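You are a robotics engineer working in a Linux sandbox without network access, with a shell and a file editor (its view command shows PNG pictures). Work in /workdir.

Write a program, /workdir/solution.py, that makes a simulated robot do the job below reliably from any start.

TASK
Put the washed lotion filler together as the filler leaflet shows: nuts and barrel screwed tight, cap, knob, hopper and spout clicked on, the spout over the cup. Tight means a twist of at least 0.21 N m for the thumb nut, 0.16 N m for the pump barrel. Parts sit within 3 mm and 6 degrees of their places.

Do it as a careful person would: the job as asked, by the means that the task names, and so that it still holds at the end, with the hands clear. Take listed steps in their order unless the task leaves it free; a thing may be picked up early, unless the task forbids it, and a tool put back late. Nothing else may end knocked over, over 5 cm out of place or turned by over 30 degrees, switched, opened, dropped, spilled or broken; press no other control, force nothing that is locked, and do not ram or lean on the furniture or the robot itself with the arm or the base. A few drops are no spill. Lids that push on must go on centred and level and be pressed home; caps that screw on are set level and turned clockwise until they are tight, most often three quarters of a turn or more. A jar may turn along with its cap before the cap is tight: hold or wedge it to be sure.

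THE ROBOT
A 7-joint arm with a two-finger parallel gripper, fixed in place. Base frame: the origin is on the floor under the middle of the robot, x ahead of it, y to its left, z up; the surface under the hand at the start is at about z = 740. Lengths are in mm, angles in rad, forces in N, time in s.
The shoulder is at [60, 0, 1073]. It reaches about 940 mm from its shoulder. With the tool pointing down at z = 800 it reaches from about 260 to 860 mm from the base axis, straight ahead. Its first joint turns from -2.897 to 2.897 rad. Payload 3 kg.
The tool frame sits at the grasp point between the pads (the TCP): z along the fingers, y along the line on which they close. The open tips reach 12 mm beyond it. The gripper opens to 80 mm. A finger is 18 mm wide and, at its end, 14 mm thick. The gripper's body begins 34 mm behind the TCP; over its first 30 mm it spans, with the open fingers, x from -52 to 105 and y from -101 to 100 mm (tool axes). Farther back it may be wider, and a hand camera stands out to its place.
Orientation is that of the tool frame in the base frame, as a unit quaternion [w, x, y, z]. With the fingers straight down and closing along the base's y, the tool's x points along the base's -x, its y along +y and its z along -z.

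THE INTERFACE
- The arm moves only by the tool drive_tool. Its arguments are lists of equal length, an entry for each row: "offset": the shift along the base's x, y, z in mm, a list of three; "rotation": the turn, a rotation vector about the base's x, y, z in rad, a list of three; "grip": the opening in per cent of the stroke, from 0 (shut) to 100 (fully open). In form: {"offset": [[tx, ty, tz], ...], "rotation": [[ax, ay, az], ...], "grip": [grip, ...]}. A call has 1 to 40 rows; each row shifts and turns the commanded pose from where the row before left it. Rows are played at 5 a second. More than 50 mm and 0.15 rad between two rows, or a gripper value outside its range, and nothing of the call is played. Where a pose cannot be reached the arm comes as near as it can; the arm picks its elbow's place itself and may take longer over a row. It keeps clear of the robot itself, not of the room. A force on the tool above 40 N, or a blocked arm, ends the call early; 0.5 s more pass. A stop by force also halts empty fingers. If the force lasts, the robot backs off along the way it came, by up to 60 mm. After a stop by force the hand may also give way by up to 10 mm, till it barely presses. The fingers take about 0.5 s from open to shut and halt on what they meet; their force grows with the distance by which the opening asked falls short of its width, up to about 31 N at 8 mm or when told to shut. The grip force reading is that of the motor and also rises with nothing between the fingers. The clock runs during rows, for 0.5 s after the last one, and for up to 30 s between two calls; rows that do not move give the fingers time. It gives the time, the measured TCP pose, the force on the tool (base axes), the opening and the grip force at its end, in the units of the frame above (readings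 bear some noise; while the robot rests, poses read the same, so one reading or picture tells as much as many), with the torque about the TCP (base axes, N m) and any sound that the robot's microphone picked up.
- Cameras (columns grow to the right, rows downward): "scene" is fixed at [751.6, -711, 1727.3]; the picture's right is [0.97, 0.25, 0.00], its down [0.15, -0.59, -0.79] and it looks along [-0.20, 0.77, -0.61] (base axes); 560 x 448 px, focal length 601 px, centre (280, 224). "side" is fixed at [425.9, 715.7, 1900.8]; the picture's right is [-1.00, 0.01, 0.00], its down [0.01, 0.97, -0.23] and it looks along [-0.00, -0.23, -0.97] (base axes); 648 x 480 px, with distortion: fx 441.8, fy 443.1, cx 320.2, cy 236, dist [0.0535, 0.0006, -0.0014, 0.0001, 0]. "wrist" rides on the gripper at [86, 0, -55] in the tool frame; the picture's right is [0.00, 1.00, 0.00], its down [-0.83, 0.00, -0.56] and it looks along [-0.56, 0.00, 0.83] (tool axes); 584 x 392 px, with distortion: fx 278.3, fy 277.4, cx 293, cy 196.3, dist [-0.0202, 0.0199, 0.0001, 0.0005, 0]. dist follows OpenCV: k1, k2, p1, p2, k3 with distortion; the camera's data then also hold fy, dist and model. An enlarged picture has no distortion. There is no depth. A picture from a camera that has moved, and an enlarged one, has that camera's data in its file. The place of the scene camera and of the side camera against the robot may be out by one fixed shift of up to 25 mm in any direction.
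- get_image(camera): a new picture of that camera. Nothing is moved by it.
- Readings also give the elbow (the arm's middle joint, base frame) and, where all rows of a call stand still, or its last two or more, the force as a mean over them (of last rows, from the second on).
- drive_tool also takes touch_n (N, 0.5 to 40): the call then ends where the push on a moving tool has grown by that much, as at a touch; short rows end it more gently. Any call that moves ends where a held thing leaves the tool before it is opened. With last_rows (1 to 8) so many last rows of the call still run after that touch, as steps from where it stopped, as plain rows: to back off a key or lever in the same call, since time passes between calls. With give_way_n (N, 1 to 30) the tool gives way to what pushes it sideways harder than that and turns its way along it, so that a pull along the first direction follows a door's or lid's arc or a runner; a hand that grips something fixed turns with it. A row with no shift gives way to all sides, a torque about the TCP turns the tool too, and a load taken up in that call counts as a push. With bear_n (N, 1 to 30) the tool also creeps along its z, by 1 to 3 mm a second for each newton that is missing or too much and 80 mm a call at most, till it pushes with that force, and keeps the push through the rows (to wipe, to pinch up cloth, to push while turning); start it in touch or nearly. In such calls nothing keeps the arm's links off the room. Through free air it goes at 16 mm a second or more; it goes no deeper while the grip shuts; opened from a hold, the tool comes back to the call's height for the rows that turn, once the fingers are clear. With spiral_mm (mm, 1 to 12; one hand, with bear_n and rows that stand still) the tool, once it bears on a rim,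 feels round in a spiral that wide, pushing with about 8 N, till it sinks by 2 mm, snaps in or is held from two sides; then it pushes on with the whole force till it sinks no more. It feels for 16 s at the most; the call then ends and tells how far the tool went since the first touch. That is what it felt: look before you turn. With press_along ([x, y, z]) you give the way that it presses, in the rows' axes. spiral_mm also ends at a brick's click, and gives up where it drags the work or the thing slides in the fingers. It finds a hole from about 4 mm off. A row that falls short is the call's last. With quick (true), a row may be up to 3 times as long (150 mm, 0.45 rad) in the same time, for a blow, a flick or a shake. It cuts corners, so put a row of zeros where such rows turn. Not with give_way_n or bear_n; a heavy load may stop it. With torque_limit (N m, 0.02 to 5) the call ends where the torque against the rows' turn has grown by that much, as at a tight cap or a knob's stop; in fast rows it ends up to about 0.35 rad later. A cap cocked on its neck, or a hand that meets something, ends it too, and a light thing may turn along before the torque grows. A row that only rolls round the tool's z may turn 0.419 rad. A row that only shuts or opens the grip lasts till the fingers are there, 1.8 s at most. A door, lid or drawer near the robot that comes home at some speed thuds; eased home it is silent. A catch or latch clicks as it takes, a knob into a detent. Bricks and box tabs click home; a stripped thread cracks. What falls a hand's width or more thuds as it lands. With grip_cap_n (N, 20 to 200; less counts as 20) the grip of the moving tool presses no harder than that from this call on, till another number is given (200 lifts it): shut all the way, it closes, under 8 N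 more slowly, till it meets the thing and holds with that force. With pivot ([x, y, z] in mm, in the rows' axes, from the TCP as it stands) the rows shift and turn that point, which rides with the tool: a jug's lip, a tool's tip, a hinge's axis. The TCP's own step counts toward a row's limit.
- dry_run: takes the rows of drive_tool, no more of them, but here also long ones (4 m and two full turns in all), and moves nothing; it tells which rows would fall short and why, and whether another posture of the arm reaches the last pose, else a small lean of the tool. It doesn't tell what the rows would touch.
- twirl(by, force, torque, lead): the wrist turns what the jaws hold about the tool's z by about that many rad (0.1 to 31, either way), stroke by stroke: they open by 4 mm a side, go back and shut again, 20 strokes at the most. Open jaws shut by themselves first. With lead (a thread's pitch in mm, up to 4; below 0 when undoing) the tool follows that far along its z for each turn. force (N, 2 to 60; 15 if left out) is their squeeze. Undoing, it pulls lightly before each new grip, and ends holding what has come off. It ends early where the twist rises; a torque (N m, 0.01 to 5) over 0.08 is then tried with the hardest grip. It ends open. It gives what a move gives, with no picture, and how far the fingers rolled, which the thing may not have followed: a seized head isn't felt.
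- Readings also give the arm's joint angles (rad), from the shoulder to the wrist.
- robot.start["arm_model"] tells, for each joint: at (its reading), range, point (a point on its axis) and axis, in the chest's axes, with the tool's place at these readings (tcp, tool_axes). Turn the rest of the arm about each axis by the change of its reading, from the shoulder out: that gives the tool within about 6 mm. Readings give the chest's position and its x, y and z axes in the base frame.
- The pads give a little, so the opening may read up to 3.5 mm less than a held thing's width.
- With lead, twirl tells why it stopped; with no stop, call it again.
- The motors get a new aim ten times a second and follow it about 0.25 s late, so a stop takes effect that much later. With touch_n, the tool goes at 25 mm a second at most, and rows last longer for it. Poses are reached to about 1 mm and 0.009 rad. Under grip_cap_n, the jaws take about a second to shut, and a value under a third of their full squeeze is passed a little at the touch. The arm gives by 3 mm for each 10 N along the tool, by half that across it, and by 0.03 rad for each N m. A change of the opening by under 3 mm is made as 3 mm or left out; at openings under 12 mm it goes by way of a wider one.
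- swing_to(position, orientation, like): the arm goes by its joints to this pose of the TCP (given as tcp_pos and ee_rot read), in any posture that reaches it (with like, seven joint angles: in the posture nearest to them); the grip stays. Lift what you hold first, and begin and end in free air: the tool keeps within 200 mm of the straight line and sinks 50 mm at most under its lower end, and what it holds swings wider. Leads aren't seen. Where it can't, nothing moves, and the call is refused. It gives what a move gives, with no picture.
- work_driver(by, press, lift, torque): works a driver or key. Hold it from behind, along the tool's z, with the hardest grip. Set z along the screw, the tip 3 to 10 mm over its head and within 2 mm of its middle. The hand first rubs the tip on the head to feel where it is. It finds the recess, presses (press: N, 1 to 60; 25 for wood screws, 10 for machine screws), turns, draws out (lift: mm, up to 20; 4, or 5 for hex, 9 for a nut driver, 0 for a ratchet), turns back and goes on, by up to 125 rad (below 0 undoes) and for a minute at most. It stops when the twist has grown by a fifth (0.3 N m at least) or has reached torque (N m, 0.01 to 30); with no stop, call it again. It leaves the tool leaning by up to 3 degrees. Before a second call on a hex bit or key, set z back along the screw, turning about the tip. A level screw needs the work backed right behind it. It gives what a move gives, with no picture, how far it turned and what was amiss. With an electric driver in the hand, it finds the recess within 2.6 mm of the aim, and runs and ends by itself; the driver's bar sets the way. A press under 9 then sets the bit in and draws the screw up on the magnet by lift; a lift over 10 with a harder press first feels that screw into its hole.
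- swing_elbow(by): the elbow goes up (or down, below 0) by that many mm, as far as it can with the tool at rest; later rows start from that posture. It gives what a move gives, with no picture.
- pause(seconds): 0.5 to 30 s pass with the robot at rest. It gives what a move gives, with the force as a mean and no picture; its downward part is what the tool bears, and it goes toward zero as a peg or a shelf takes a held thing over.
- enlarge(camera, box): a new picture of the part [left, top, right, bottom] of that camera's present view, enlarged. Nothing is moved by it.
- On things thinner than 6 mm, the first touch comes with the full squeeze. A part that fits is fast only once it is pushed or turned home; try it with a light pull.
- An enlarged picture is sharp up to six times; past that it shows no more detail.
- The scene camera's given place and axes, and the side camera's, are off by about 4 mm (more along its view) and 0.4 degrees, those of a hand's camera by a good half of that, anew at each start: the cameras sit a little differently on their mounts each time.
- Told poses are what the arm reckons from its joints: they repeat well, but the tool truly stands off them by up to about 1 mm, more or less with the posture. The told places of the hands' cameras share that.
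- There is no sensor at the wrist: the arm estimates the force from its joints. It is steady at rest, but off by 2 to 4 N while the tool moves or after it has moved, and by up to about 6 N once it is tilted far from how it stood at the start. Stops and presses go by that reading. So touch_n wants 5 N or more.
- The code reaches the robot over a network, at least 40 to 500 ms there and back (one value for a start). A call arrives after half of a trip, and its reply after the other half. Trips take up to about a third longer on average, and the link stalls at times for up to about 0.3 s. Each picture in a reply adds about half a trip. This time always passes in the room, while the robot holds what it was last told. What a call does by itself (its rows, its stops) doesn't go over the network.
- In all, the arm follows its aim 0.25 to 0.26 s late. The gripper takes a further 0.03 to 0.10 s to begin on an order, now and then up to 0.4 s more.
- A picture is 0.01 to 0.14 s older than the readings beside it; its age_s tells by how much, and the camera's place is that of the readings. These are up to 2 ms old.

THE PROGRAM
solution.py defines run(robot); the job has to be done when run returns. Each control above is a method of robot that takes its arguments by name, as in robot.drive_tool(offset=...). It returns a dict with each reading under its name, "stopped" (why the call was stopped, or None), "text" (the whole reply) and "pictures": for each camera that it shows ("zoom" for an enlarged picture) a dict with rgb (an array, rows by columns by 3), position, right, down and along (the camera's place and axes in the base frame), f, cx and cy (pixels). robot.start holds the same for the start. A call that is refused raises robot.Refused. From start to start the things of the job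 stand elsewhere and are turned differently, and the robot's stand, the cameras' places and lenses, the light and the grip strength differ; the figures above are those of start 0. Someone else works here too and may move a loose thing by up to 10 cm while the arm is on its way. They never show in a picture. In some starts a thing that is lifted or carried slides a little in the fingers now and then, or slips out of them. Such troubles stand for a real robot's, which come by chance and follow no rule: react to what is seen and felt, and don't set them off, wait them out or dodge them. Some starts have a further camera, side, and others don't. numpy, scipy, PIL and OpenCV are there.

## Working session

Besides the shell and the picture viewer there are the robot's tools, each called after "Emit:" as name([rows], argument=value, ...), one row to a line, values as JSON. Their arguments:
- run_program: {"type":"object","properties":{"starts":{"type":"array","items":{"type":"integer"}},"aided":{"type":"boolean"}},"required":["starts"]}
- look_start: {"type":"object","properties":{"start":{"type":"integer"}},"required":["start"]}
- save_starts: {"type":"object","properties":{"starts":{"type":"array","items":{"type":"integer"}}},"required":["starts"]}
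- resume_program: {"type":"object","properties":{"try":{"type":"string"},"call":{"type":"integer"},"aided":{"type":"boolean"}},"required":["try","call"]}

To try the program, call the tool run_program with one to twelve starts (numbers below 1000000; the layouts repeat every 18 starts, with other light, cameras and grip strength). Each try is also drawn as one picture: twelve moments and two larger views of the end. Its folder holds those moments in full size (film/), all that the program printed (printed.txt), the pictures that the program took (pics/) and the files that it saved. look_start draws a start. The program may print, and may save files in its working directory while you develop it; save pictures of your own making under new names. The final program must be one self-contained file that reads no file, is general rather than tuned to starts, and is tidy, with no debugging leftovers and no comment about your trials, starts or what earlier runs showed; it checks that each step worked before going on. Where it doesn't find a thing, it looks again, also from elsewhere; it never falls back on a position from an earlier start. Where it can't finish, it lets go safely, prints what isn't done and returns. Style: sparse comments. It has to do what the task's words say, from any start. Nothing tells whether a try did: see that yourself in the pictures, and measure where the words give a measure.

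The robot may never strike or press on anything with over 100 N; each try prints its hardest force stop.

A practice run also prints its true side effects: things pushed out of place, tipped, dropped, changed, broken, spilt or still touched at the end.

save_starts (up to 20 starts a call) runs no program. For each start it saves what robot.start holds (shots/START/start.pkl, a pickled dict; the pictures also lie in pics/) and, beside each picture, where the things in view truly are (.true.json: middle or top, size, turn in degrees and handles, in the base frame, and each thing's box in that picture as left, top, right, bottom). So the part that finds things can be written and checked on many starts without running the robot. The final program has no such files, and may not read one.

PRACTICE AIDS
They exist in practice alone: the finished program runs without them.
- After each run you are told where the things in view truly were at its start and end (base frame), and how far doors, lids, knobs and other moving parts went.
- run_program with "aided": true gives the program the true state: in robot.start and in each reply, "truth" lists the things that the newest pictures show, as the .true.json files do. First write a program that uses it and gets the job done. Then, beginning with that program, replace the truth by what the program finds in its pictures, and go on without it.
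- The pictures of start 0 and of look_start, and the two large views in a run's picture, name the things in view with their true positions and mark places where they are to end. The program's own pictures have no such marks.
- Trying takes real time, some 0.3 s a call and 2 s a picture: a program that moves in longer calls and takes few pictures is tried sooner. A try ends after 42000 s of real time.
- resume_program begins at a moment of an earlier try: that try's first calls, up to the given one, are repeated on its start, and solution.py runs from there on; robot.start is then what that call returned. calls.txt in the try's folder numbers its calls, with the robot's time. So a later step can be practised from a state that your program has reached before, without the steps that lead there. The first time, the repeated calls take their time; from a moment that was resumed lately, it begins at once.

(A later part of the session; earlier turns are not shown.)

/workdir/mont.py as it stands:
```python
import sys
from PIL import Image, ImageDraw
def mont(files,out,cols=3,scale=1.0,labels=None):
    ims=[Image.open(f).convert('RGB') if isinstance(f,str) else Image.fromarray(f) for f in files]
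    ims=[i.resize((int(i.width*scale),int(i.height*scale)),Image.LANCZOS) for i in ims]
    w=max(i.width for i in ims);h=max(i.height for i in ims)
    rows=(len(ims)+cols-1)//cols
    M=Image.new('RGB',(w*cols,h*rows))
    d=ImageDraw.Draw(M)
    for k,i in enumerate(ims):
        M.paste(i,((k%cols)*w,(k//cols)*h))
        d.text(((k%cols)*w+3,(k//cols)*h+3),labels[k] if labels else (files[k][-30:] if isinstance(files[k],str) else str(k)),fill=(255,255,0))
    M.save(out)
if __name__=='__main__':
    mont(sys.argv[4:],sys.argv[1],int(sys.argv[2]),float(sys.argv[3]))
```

Emit:
run_program(starts=[0])

```text
start 0: the program ran to its end; ended at 34 s after 32 calls; force stops 0; side effects: none; picture: runs/004_start0/film.png
truly, at the start (base frame, mm): filler base middle [361.0, 452.0, 777.0], turned -46.0 degrees; valve block middle [213.0, 739.0, 759.0], turned -45.0 degrees; check valve middle [-35.0, 633.0, 759.0], turned 179.0 degrees; check valve middle [46.0, 601.0, 759.0], turned 134.0 degrees; gasket middle [103.0, 629.0, 755.0], turned -45.0 degrees; port cover middle [158.0, 684.0, 766.0], turned -45.0 degrees; piston middle [576.0, 221.0, 812.0], turned -45.0 degrees; dose collar middle [602.0, 112.0, 753.0], turned -135.0 degrees; drip cup middle [415.0, 220.0, 756.0], turned -117.0 degrees; hopper lid middle [501.0, 309.0, 760.0], turned -5.0 degrees; thumb nut middle [74.0, 553.0, 753.0], turned -45.0 degrees; thumb nut middle [213.0, 385.0, 748.0], turned -146.0 degrees; pump barrel middle [647.0, 292.0, 792.0], turned -45.0 degrees; barrel cap middle [498.0, 143.0, 754.0], turned -45.0 degrees; plunger knob middle [534.0, 97.0, 758.0], turned 118.0 degrees; spout middle [657.0, 210.0, 754.0], turned 82.0 degrees
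truly, at the end (base frame, mm): filler base middle [361.0, 452.0, 777.0], turned -46.0 degrees; valve block middle [213.0, 739.0, 759.0], turned -45.0 degrees; check valve middle [-35.0, 633.0, 759.0], turned 179.0 degrees; check valve middle [46.0, 601.0, 759.0], turned 134.0 degrees; gasket middle [103.0, 629.0, 755.0], turned -45.0 degrees; port cover middle [158.0, 684.0, 766.0], turned -45.0 degrees; piston middle [576.0, 221.0, 812.0], turned -45.0 degrees; dose collar middle [602.0, 112.0, 753.0], turned -135.0 degrees; drip cup middle [415.0, 220.0, 756.0], turned -117.0 degrees; hopper lid middle [501.0, 309.0, 760.0], turned -5.0 degrees; thumb nut middle [74.0, 553.0, 753.0], turned -45.0 degrees; thumb nut middle [213.0, 385.0, 748.0], turned -146.0 degrees; pump barrel middle [647.0, 292.0, 792.0], turned -45.0 degrees; barrel cap middle [498.0, 143.0, 754.0], turned -45.0 degrees; plunger knob middle [534.0, 97.0, 758.0], turned 118.0 degrees; spout middle [657.0, 210.0, 754.0], turned 82.0 degrees
gles: [0.672, -0.176, 0.354, 2.519, 0.084, 0.792, 0.183]
elbow: [58.0, 35.1, 1397.9]
joints allow a turn about the tool's z of: [1.92, -3.84]
chest position: [-0.0, -0.0, 1072.9]
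chest axes: [[1.0, 0.0, 0.0], [0.0, 1.0, 0.0], [0.0, 0.0, 1.0]] 12.296757459640503
clock: 19.8
tcp_pos: [88.1, 614.3, 978.3]
ee_rot: [0.001, -0.382, 0.924, -0.001]
ft_force: [0.5, -0.7, -0.8]
ft_torque: [0.15, 0.02, -0.07]
opening: 80.0
grasp_force: 0.0
joint angles: [0.988, 0.349, 0.581, 1.916, -0.237, 0.944, 0.899]
elbow: [116.9, 169.1, 1346.0]
joints allow a turn about the tool's z of: [1.222, -4.887]
chest position: [0.1, -0.0, 1072.9]
chest axes: [[1.0, 0.0, -0.0001], [0.0, 1.0, 0.0], [0.0001, 0.0, 1.0]] 14.728384017944336
clock: 22.2
tcp_pos: [-50.1, 529.9, 974.6]
ee_rot: [0.001, -0.382, 0.924, 0.001]
ft_force: [0.4, -0.3, -0.9]
ft_torque: [0.02, -0.24, -0.04]
opening: 80.0
grasp_force: 0.0
joint angles: [1.073, 0.131, 0.712, 2.21, -0.119, 0.833, 1.075]
elbow: [61.9, 116.1, 1378.0]
joints allow a turn about the tool's z of: [1.047, -5.236]
chest position: [-0.0, -0.0, 1072.9]
chest axes: [[1.0, 0.0001, 0.0], [-0.0001, 1.0, 0.0], [0.0, 0.0, 1.0]] 16.745683431625366
clock: 27.7
tcp_pos: [490.0, 71.9, 974.4]
ee_rot: [-0.001, -0.383, 0.924, 0.0]
ft_force: [-1.6, -0.9, 0.2]
ft_torque: [0.18, -0.22, -0.15]
opening: 80.0
grasp_force: 0.0
joint angles: [0.456, -0.199, -0.291, 2.559, -0.082, 0.778, -0.56]
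elbow: [84.0, -15.0, 1397.9]
joints allow a turn about the tool's z of: [2.618, -3.665]
chest position: [-0.0, -0.0, 1072.9]
chest axes: [[1.0, 0.0, 0.0], [0.0, 1.0, 0.0], [0.0, 0.0, 1.0]] 20.69791340827942
clock: 30.5
tcp_pos: [579.7, 169.3, 988.6]
ee_rot: [0.0, -0.383, 0.924, -0.001]
ft_force: [-0.6, -1.7, -0.7]
ft_torque: [0.17, -0.17, -0.24]
opening: 80.0
grasp_force: 0.0
joint angles: [0.525, 0.096, -0.213, 2.178, 0.024, 0.869, -0.489]
elbow: [164.2, 39.9, 1380.0]
joints allow a turn about the tool's z of: [2.618, -3.142]
chest position: [-0.0, -0.0, 1072.9]
chest axes: [[1.0, 0.0, 0.0], [0.0, 1.0, 0.0], [0.0, 0.0, 1.0]] 23.1039457321167
clock: 33.2
tcp_pos: [490.2, 270.2, 1008.8]
ee_rot: [0.001, -0.383, 0.924, 0.0]
ft_force: [-0.1, -1.8, -1.0]
ft_torque: [0.23, -0.09, -0.22]
opening: 80.0
grasp_force: 0.0
joint angles: [0.644, -0.044, -0.082, 2.292, -0.007, 0.892, -0.222]
elbow: [119.1, 35.9, 1391.9]
joints allow a turn about the tool's z of: [2.269, -3.316]
chest position: [-0.0, -0.0, 1072.9]
chest axes: [[1.0, 0.0, 0.0], [0.0, 1.0, 0.0], [0.0, 0.0, 1.0]] 25.275267124176025
```

```bash
cd /workdir; head -40 runs/004_start0/printed.txt; ls runs/004_start0/pics/*png; python3 mont.py /tmp/a.png 3 1 $(ls runs/004_start0/pics/*zoom.png | head -6);  python3 mont.py /tmp/b.png 2 1.4 $(ls runs/004_start0/pics/*zoom.png | tail -6)
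```

```text
clock: 2.6
tcp_pos: [449.7, 0.2, 999.9]
ee_rot: [0.0, 0.0, 1.0, -0.001]
ft_force: [-0.4, 0.4, -0.1]
ft_torque: [-0.16, -0.09, -0.16]
opening: 80.0
grasp_force: 0.0
joint angles: [0.211, -0.393, -0.215, 2.67, -0.11, 0.859, 0.084]
elbow: [18.1, -27.1, 1396.0]
joints allow a turn about the tool's z of: [2.793, -4.363]
chest position: [-0.0, -0.0, 1072.9]
chest axes: [[1.0, 0.0, 0.0], [0.0, 1.0, 0.0], [0.0, 0.0, 1.0]] ['stopped', 'text', 'clock', 'tcp_pos', 'ee_rot', 'ft_force', 'ft_torque', 'opening', 'grasp_force', 'joint angles', 'elbow', "joints allow a turn about the tool's z of", 'chest position', 'chest axes', 'pictures'] [] 1.4235904216766357
[449.7, 0.2, 999.9] [0.0, 0.0, 1.0, -0.001] 3.4 [-0.4, 0.4, -0.2] 1.91544508934021
[449.7, 0.2, 999.9] [0.0, 0.0, 1.0, -0.001] 4.3 [-0.4, 0.5, -0.2] 2.4188945293426514
[449.7, 0.2, 999.9] [0.0, 0.0, 1.0, -0.001] 5.2 [-0.5, 0.4, -0.2] 2.945183753967285
{'stopped': None, 'text': 'would fall short: row 1 (row 1: the arm is stretched; short by 196.0 mm and 0.0 rad; no clear posture reaches the last pose from here)', 'would fall short': 'row 1 (row 1: the arm is stretched; short by 196.0 mm and 0.0 rad; no clear posture reaches the last pose from here)', 'pictures': {}}
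clock: 7.3
tcp_pos: [519.9, 0.4, 999.9]
ee_rot: [0.0, -0.126, 0.992, 0.001]
ft_force: [-0.6, 0.4, -0.4]
ft_torque: [-0.1, -0.03, -0.1]
opening: 80.0
grasp_force: 0.1
joint angles: [0.269, -0.173, -0.267, 2.457, -0.059, 0.852, -0.208]
elbow: [89.0, -15.0, 1398.1]
joints allow a turn about the tool's z of: [2.269, -3.491]
chest position: [-0.0, -0.0, 1072.9]
chest axes: [[1.0, 0.0, 0.0], [0.0, 1.0, 0.0], [0.0, 0.0, 1.0]] 5.851569652557373
clock: 10.1
tcp_pos: [519.5, -0.9, 1000.3]
ee_rot: [-0.002, -0.495, 0.869, 0.001]
ft_force: [0.6, -0.3, -0.6]
ft_torque: [0.02, 0.07, -0.14]
opening: 80.0
grasp_force: 0.0
joint angles: [0.326, -0.176, -0.326, 2.456, -0.073, 0.857, -0.983]
elbow: [89.0, -17.9, 1398.0]
joints allow a turn about the tool's z of: [3.142, -3.316]
chest position: [-0.0, -0.0, 1072.9]
chest axes: [[1.0, 0.0, 0.0], [0.0, 1.0, 0.0], [0.0, 0.0, 1.0]] 8.123995542526245
runs/004_start0/pics/000_scene.png
runs/004_start0/pics/000_side.png
runs/004_start0/pics/000_wrist.png
runs/004_start0/pics/008_zoom.png
runs/004_start0/pics/009_zoom.png
runs/004_start0/pics/011_zoom.png
runs/004_start0/pics/013_zoom.png
runs/004_start0/pics/015_zoom.png
runs/004_start0/pics/016_zoom.png
runs/004_start0/pics/019_wrist.png
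runs/004_start0/pics/020_zoom.png
runs/004_start0/pics/022_wrist.png
runs/004_start0/pics/023_zoom.png
runs/004_start0/pics/026_wrist.png
runs/004_start0/pics/027_zoom.png
runs/004_start0/pics/030_wrist.png
runs/004_start0/pics/031_zoom.png
runs/004_start0/pics/033_wrist.png
runs/004_start0/pics/034_zoom.png
runs/004_start0/pics/037_wrist.png
runs/004_start0/pics/038_zoom.png
```

View /tmp/a.png

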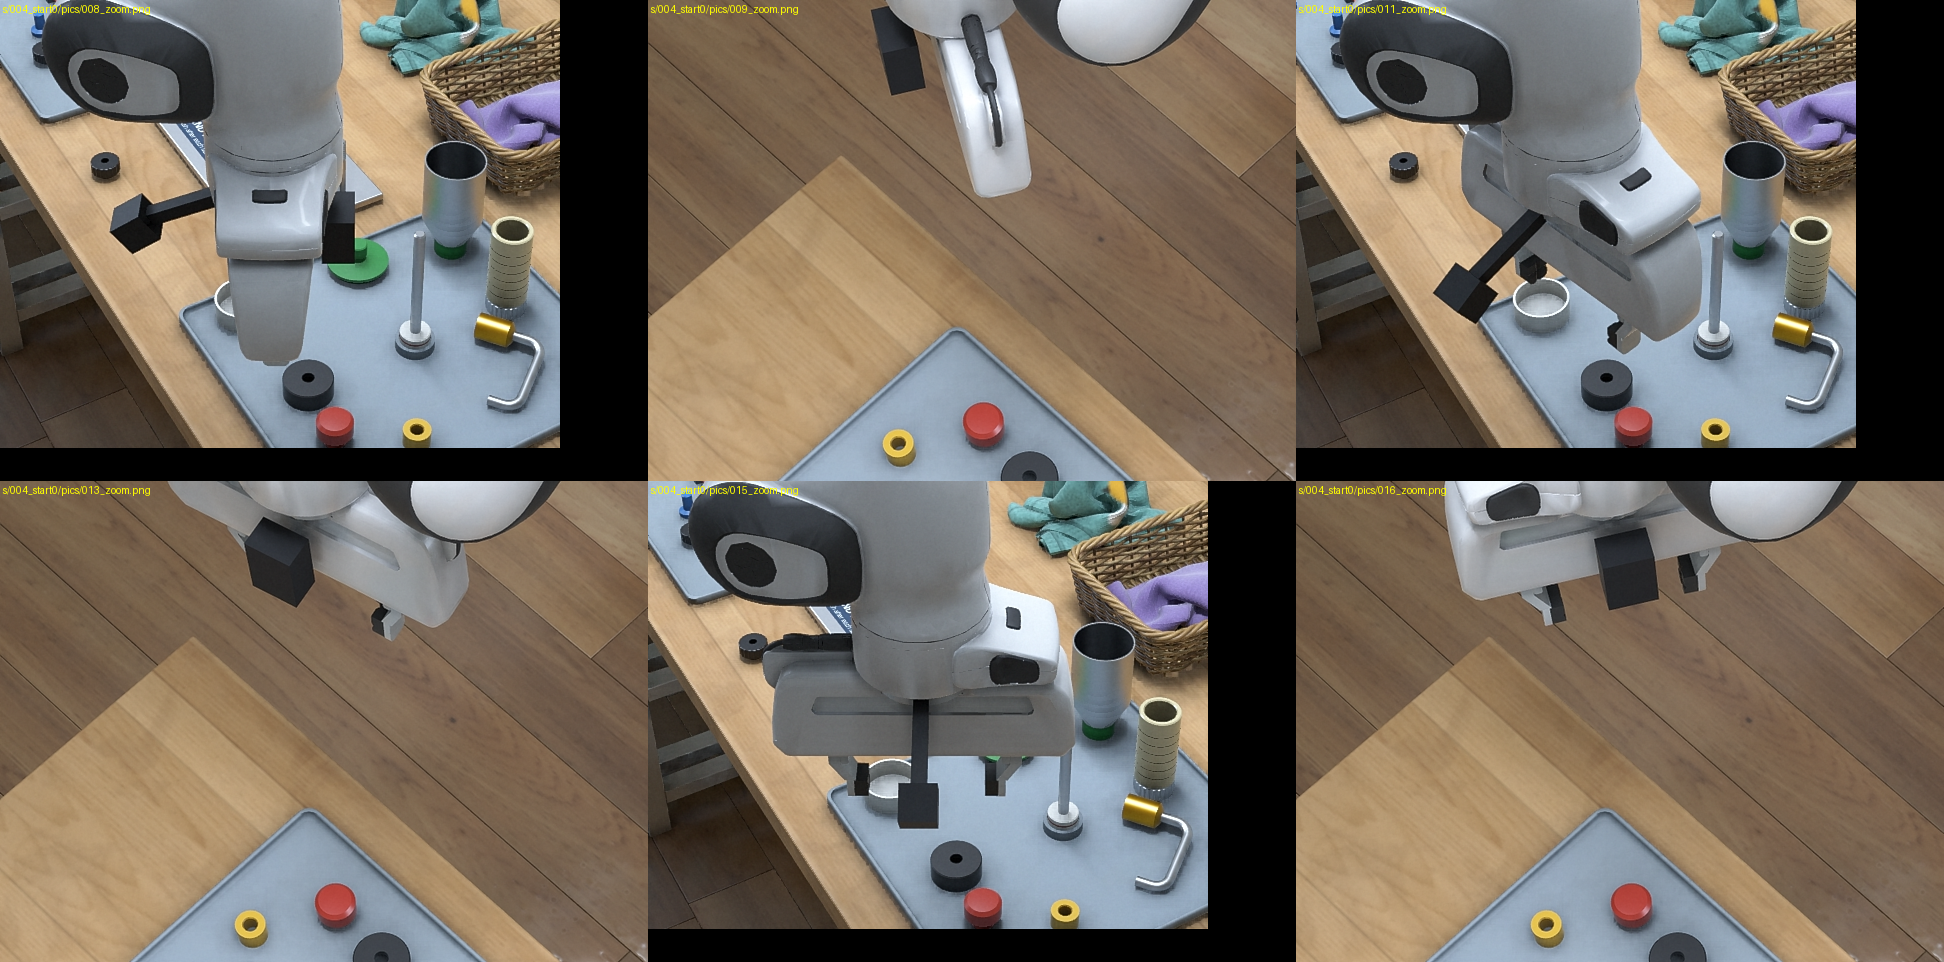

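View /tmp/b.png

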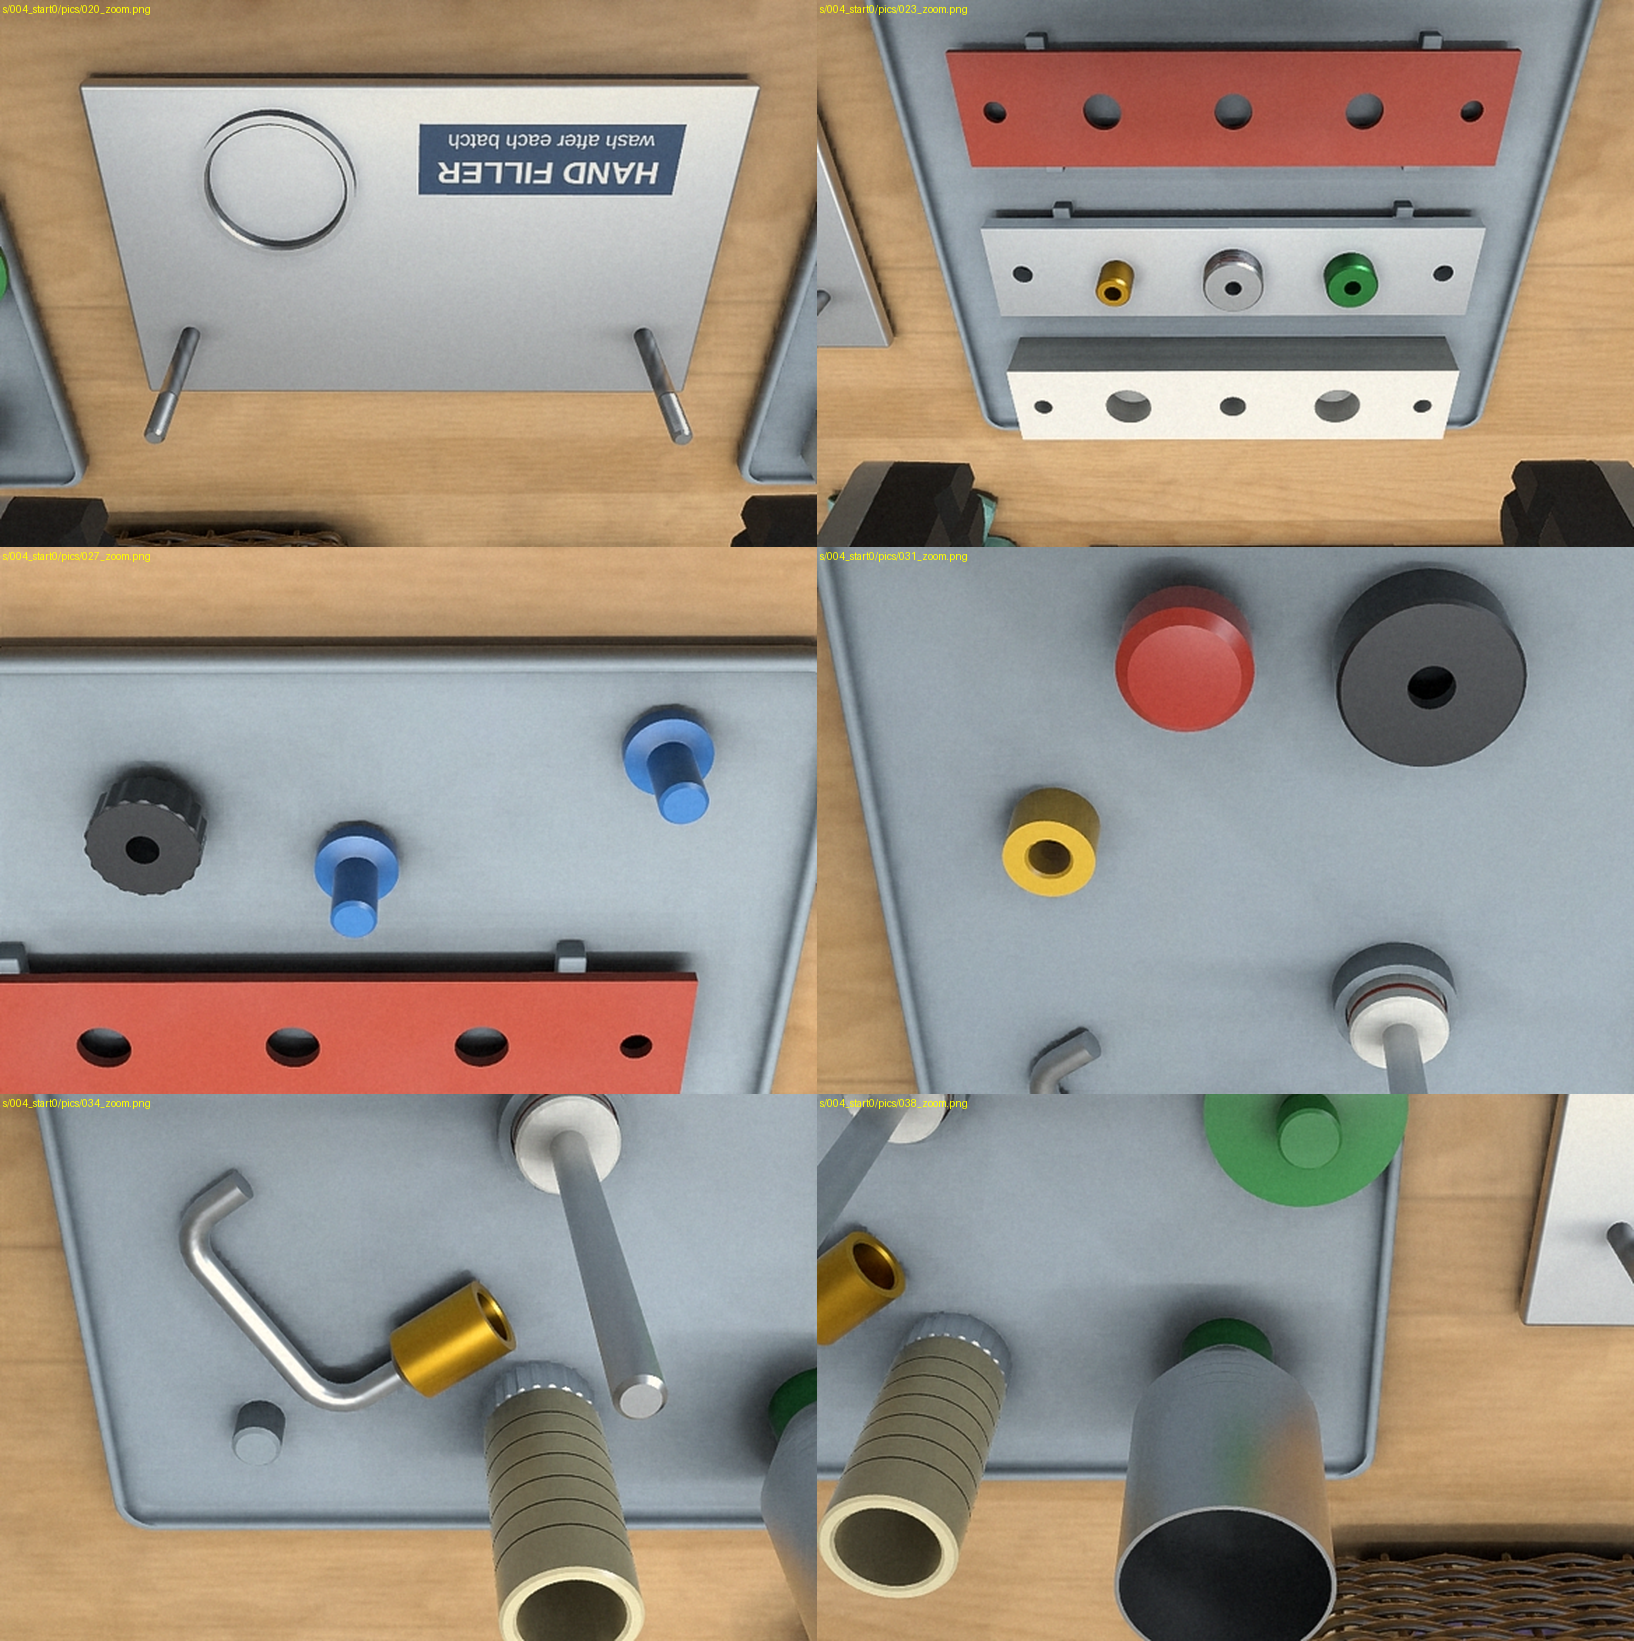

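Emit:
run_program(starts=[0])

```text
start 0: the program ran to its end; ended at 69 s after 57 calls; force stops 0; side effects: none; picture: runs/005_start0/film.png
truly, at the start (base frame, mm): filler base middle [361.0, 452.0, 777.0], turned -46.0 degrees; valve block middle [213.0, 739.0, 759.0], turned -45.0 degrees; check valve middle [-35.0, 633.0, 759.0], turned 179.0 degrees; check valve middle [46.0, 601.0, 759.0], turned 134.0 degrees; gasket middle [103.0, 629.0, 755.0], turned -45.0 degrees; port cover middle [158.0, 684.0, 766.0], turned -45.0 degrees; piston middle [576.0, 221.0, 812.0], turned -45.0 degrees; dose collar middle [602.0, 112.0, 753.0], turned -135.0 degrees; drip cup middle [415.0, 220.0, 756.0], turned -117.0 degrees; hopper lid middle [501.0, 309.0, 760.0], turned -5.0 degrees; thumb nut middle [74.0, 553.0, 753.0], turned -45.0 degrees; thumb nut middle [213.0, 385.0, 748.0], turned -146.0 degrees; pump barrel middle [647.0, 292.0, 792.0], turned -45.0 degrees; barrel cap middle [498.0, 143.0, 754.0], turned -45.0 degrees; plunger knob middle [534.0, 97.0, 758.0], turned 118.0 degrees; spout middle [657.0, 210.0, 754.0], turned 82.0 degrees
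truly, at the end (base frame, mm): filler base middle [361.0, 452.0, 777.0], turned -46.0 degrees; valve block middle [213.0, 739.0, 759.0], turned -45.0 degrees; check valve middle [-35.0, 633.0, 759.0], turned 179.0 degrees; check valve middle [46.0, 601.0, 759.0], turned 134.0 degrees; gasket middle [103.0, 629.0, 755.0], turned -45.0 degrees; port cover middle [158.0, 684.0, 766.0], turned -45.0 degrees; piston middle [576.0, 221.0, 812.0], turned -45.0 degrees; dose collar middle [602.0, 112.0, 753.0], turned -135.0 degrees; drip cup middle [415.0, 220.0, 756.0], turned -117.0 degrees; hopper lid middle [501.0, 309.0, 760.0], turned -5.0 degrees; thumb nut middle [74.0, 553.0, 753.0], turned -45.0 degrees; thumb nut middle [213.0, 385.0, 748.0], turned -146.0 degrees; pump barrel middle [647.0, 292.0, 792.0], turned -45.0 degrees; barrel cap middle [498.0, 143.0, 754.0], turned -45.0 degrees; plunger knob middle [534.0, 97.0, 758.0], turned 118.0 degrees; spout middle [657.0, 210.0, 754.0], turned 82.0 degrees
, -0.7, 0.6] [0.0, 0.02, -0.17] 0.0 24.3 31.0 None
(0, 0, 0) 3 {} -> [520.5, -60.3, 734.3] [-0.002, -0.384, 0.923, 0.0] [0.4, -0.7, 0.6] [0.01, 0.01, -0.17] 0.0 23.9 32.3 None
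(0, 0, 1) 3 {} -> [520.3, -60.2, 737.1] [-0.002, -0.384, 0.923, 0.0] [0.0, -0.6, -0.8] [0.03, -0.11, -0.09] 0.0 23.9 33.5 None
(0, 0, 0) 3 {} -> [520.4, -60.2, 737.1] [-0.002, -0.384, 0.923, 0.0] [0.1, -0.6, -0.7] [0.04, -0.11, -0.09] 0.0 24.3 34.8 None
(0, 0, 1) 3 {} -> [520.3, -60.1, 740.2] [-0.002, -0.384, 0.923, 0.0] [0.5, 0.2, -2.1] [-0.07, 0.03, -0.17] 0.0 24.2 36.1 None
(0, 0, 1) 3 {} -> [520.2, -60.3, 742.8] [-0.002, -0.384, 0.923, 0.0] [0.0, -0.5, -2.4] [0.05, -0.06, -0.16] 0.0 23.9 37.4 None
(0, 0, 1) 3 {} -> [520.5, -60.5, 746.3] [-0.002, -0.384, 0.923, 0.0] [-0.8, -0.6, -1.1] [0.0, -0.17, -0.18] 0.0 24.2 38.6 None
(0, 0, 0) 10 {'bear_n': 15} -> [520.5, -60.1, 704.5] [-0.002, -0.384, 0.923, 0.0] [0.1, -1.0, 1.8] [0.12, -0.01, -0.1] 0.0 24.5 41.3 None
clock: 41.3
tcp_pos: [520.5, -60.1, 704.5]
ee_rot: [-0.002, -0.384, 0.923, 0.0]
ft_force: [0.1, -1.0, 1.8]
mean force: [0.35, -0.67, 0.98]
ft_torque: [0.12, -0.01, -0.1]
opening: 0.0
grasp_force: 24.5
joint angles: [-0.003, 0.62, -0.07, 2.4, 0.3, 0.133, -1.147]
elbow: [311.1, -5.9, 1282.0]
joints allow a turn about the tool's z of: [3.84, -3.491]
chest position: [-0.0, -0.0, 1072.9]
chest axes: [[1.0, 0.0, 0.0], [0.0, 1.0, 0.0], [0.0, 0.0, 1.0]]
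(0, 0, 0) 3 {} -> [520.4, -60.1, 704.7] [-0.002, -0.384, 0.923, 0.0] [0.2, -0.9, 1.8] [0.12, -0.01, -0.1] 0.0 24.6 42.6 None
(0, 0, 3) 1 {} -> [520.6, -60.2, 707.6] [-0.001, -0.384, 0.923, 0.0] [0.4, -0.9, -0.6] [-0.02, -0.01, -0.13] 0.0 24.6 43.4 None
(0, 0, 3) 1 {} -> [520.4, -60.0, 710.8] [-0.002, -0.384, 0.923, 0.0] [0.9, 0.1, -1.4] [0.07, 0.05, -0.19] 0.0 24.1 44.3 None
(0, 0, 30) 2 {} -> [520.3, -60.3, 770.8] [-0.001, -0.384, 0.923, 0.0] [0.8, -1.6, -0.3] [0.18, -0.07, -0.31] 0.0 24.0 45.4 None
(0, 0, 0) 4 {} -> [520.4, -60.3, 770.5] [-0.002, -0.384, 0.923, 0.0] [0.6, -1.6, -0.3] [0.17, -0.08, -0.31] 80.0 0.1 47.2 None
(0, 0, 0) 4 {} -> [520.4, -60.3, 770.5] [-0.002, -0.384, 0.923, 0.0] [0.6, -1.5, -0.5] [0.17, -0.08, -0.32] 40.1 0.1 49.5 None
(0, 0, 0) 4 {} -> [520.4, -60.3, 770.5] [-0.002, -0.384, 0.923, 0.0] [0.6, -1.5, -0.4] [0.17, -0.08, -0.31] 0.0 23.8 51.6 None
[600.7, -99.2, 1001.0] [0.046, -0.141, 0.944, -0.295]
[599.1, -99.6, 1000.0] [-0.294, -0.135, 0.886, -0.332]
[600.7, -100.2, 1000.4] [0.174, 0.769, -0.567, 0.238]
[600.7, -100.4, 999.4] [0.24, 0.568, 0.768, -0.175]
```

```bash
cd /workdir; head -24 runs/005_start0/printed.txt | cut -c1-170; ls runs/005_start0/pics/*zoom.png; python3 mont.py /tmp/a.png 3 1 $(ls runs/005_start0/pics/*zoom.png | sed -n '1p;2p;4p;6p;7p'); python3 mont.py /tmp/b.png 2 1.2 $(ls runs/005_start0/pics/*zoom.png | tail -4)
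```

```text
[520.3 -60.1 800.4]
(0.3, 0, 0) 1 {} -> [520.2, -60.0, 800.4] [-0.002, -0.381, 0.925, 0.0] [-0.3, -0.4, -1.0] [0.02, -0.09, -0.08] 0.0 24.2 5.9 None
(0.3, 0, 0) 1 {} -> [521.2, -59.8, 800.0] [-0.002, -0.381, 0.925, 0.0] [-1.0, -0.6, -0.7] [0.01, -0.14, -0.12] 0.0 23.9 6.7 None
(0.3, 0, 0) 1 {} -> [521.1, -59.9, 800.0] [-0.002, -0.381, 0.925, 0.0] [-1.0, -0.5, -0.7] [0.01, -0.14, -0.11] 0.0 24.4 7.6 None
(0.3, 0, 0) 1 {} -> [521.3, -60.9, 800.2] [-0.002, -0.381, 0.925, 0.0] [-0.8, 0.1, -0.6] [-0.03, -0.13, -0.15] 0.0 24.3 8.5 None
(0.3, 0, 0) 1 {} -> [522.4, -60.3, 800.2] [-0.002, -0.381, 0.925, 0.0] [-1.0, 0.2, -0.9] [-0.08, -0.13, -0.22] 0.0 24.3 9.4 None
(-0.3, 0, 0) 1 {} -> [522.3, -60.4, 800.2] [-0.002, -0.381, 0.925, 0.0] [-1.0, 0.2, -0.9] [-0.08, -0.14, -0.22] 0.0 24.1 10.2 None
(-0.3, 0, 0) 1 {} -> [521.3, -60.8, 800.3] [-0.002, -0.381, 0.925, 0.0] [0.1, -0.3, -0.8] [0.02, -0.15, -0.36] 0.0 23.9 11.1 None
(-0.3, 0, 0) 1 {} -> [521.4, -60.8, 800.2] [-0.002, -0.381, 0.925, 0.0] [0.0, -0.3, -0.8] [0.02, -0.15, -0.36] 0.0 24.8 12.0 None
(-0.3, 0, 0) 1 {} -> [521.4, -60.8, 800.2] [-0.002, -0.381, 0.925, 0.0] [0.1, -0.3, -0.8] [0.01, -0.14, -0.36] 0.0 23.9 12.8 None
(-0.3, 0, 0) 1 {} -> [520.6, -60.2, 800.3] [-0.002, -0.381, 0.925, 0.0] [-0.1, -0.6, -1.0] [0.0, -0.19, -0.29] 0.0 24.1 13.7 None
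(0, 0.5, 0) 1 {} -> [520.6, -60.3, 800.2] [-0.002, -0.381, 0.925, 0.0] [-0.1, -0.7, -1.0] [0.0, -0.19, -0.29] 0.0 24.0 14.6 None
(0, 0.5, 0) 1 {} -> [520.2, -59.3, 800.1] [-0.002, -0.381, 0.925, 0.0] [0.4, -0.6, -1.1] [0.05, -0.13, -0.28] 0.0 24.2 15.5 None
(0, 0.5, 0) 1 {} -> [520.2, -59.3, 800.1] [-0.002, -0.381, 0.925, 0.0] [0.3, -0.6, -1.0] [0.05, -0.13, -0.28] 0.0 24.0 16.3 None
(0, -0.5, 0) 1 {} -> [520.2, -59.3, 800.1] [-0.002, -0.381, 0.925, 0.0] [0.3, -0.6, -1.0] [0.06, -0.14, -0.28] 0.0 23.9 17.2 None
(0, -0.5, 0) 1 {} -> [520.2, -59.3, 800.1] [-0.002, -0.381, 0.925, 0.0] [0.3, -0.6, -1.0] [0.06, -0.14, -0.28] 0.0 24.2 18.1 None
(0, -0.5, 0) 1 {} -> [520.5, -60.3, 800.0] [-0.002, -0.381, 0.925, 0.0] [0.7, 0.0, -0.9] [0.03, -0.05, -0.29] 0.0 24.0 18.9 None
(0, 0, 0) 1 {} -> [520.4, -60.3, 800.0] [-0.002, -0.381, 0.925, 0.0] [0.7, -0.1, -1.0] [0.04, -0.05, -0.29] 0.0 24.8 19.8 None
(0, 0, 0) 1 {} -> [520.5, -60.3, 800.0] [-0.002, -0.381, 0.925, 0.0] [0.8, -0.1, -0.8] [0.03, -0.04, -0.29] 0.0 24.2 20.7 None
(0, 0, 0) 1 {} -> [520.5, -60.3, 800.0] [-0.002, -0.381, 0.925, 0.0] [0.8, 0.0, -0.9] [0.03, -0.05, -0.29] 0.0 24.2 21.6 None
(0, 0, 0) 3 {} -> [520.5, -60.3, 800.0] [-0.002, -0.381, 0.925, 0.0] [0.7, 0.0, -0.9] [0.03, -0.05, -0.29] 0.0 23.9 22.8 None
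(0, 0, -5) 12 {'touch_n': 6} -> [520.5, -60.0, 740.1] [-0.002, -0.384, 0.923, 0.0] [-0.3, 0.1, 1.7] [0.02, -0.06, 0.03] 0.0 24.2 25.9 None
clock: 25.9
tcp_pos: [520.5, -60.0, 740.1]
runs/005_start0/pics/048_zoom.png
runs/005_start0/pics/049_zoom.png
runs/005_start0/pics/052_zoom.png
runs/005_start0/pics/053_zoom.png
runs/005_start0/pics/055_zoom.png
runs/005_start0/pics/056_zoom.png
runs/005_start0/pics/057_zoom.png
runs/005_start0/pics/061_zoom.png
runs/005_start0/pics/063_zoom.png
runs/005_start0/pics/066_zoom.png
runs/005_start0/pics/069_zoom.png
```

View /tmp/a.png

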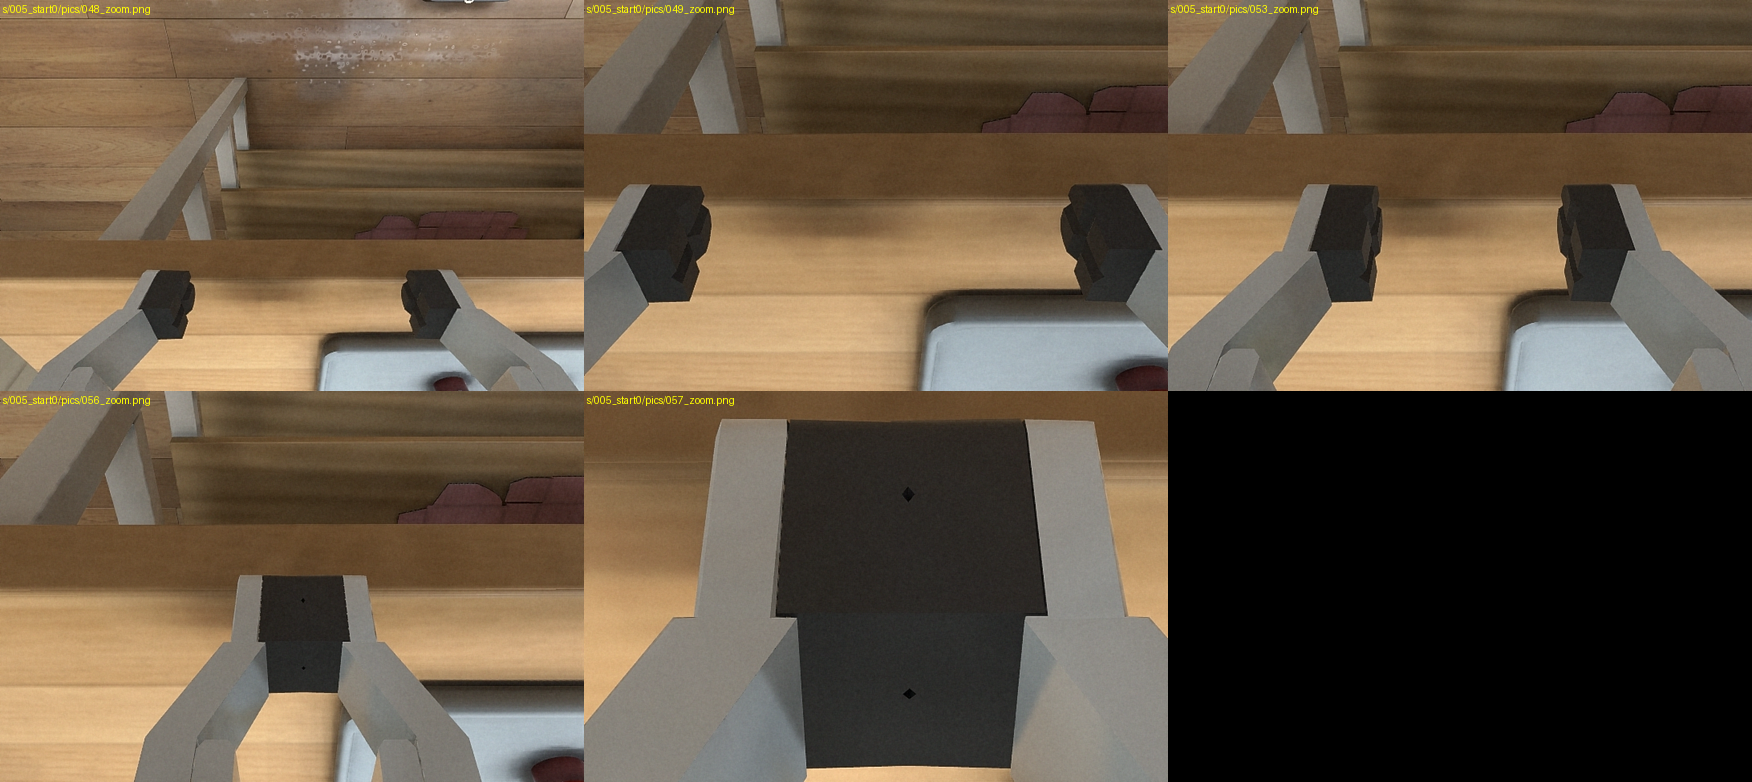

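```bash
cd /workdir; cat > dev/handfit.py <<'E'
import json,numpy as np,cv2,itertools,sys
sys.path.insert(0,'/workdir')
from mont import mont
from scipy.spatial.transform import Rotation as Rot
def q2R(q): return Rot.from_quat([q[1],q[2],q[3],q[0]]).as_matrix()
P=[([600.7,-99.2,1001.0],[0.046,-0.141,0.944,-0.295],61),([599.1,-99.6,1000.0],[-0.294,-0.135,0.886,-0.332],63),([600.7,-100.2,1000.4],[0.174,0.769,-0.567,0.238],66),([600.7,-100.4,999.4],[0.24,0.568,0.768,-0.175],69)]
def box(c,h,ry=0):
    R=Rot.from_rotvec([0,ry,0]).as_matrix()
    return np.array([np.array(c)+R@(np.array(s)*h) for s in itertools.product((-1,1),repeat=3)])
B=[box([0,0,-49],[22,101,15]),box([0,0,-85],[31,103,21]),box([-42,0,-80],[10,17,25]),box([94.4,0,-67.4],[13,13,13],-0.595),box([0,47,0],[9,7,12]),box([0,-47,0],[9,7,12])]
ims=[]
for p,q,i in P:
    j=json.load(open(f'/workdir/runs/005_start0/pics/{i:03d}_zoom.json')); im=cv2.imread(f'/workdir/runs/005_start0/pics/{i:03d}_zoom.png')
    im=cv2.resize(im,None,fx=1.6,fy=1.6,interpolation=cv2.INTER_CUBIC)
    C=np.array([j['right'],j['down'],j['along']])
    for b in B:
        v=(b@q2R(q).T+p-j['position'])@C.T; u=(v[:,:2]/v[:,2:]*j['f']+[j['cx'],j['cy']])*1.6
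        for a in range(8):
            for k in (1,2,4):
                if not a&k: cv2.line(im,tuple(int(x) for x in u[a]),tuple(int(x) for x in u[a|k]),(0,255,0),1)
    ims.append(im[:,:,::-1].copy())
mont(ims,'/tmp/b.png',2)
E
python3 dev/handfit.py
```

```text
(no output)
```

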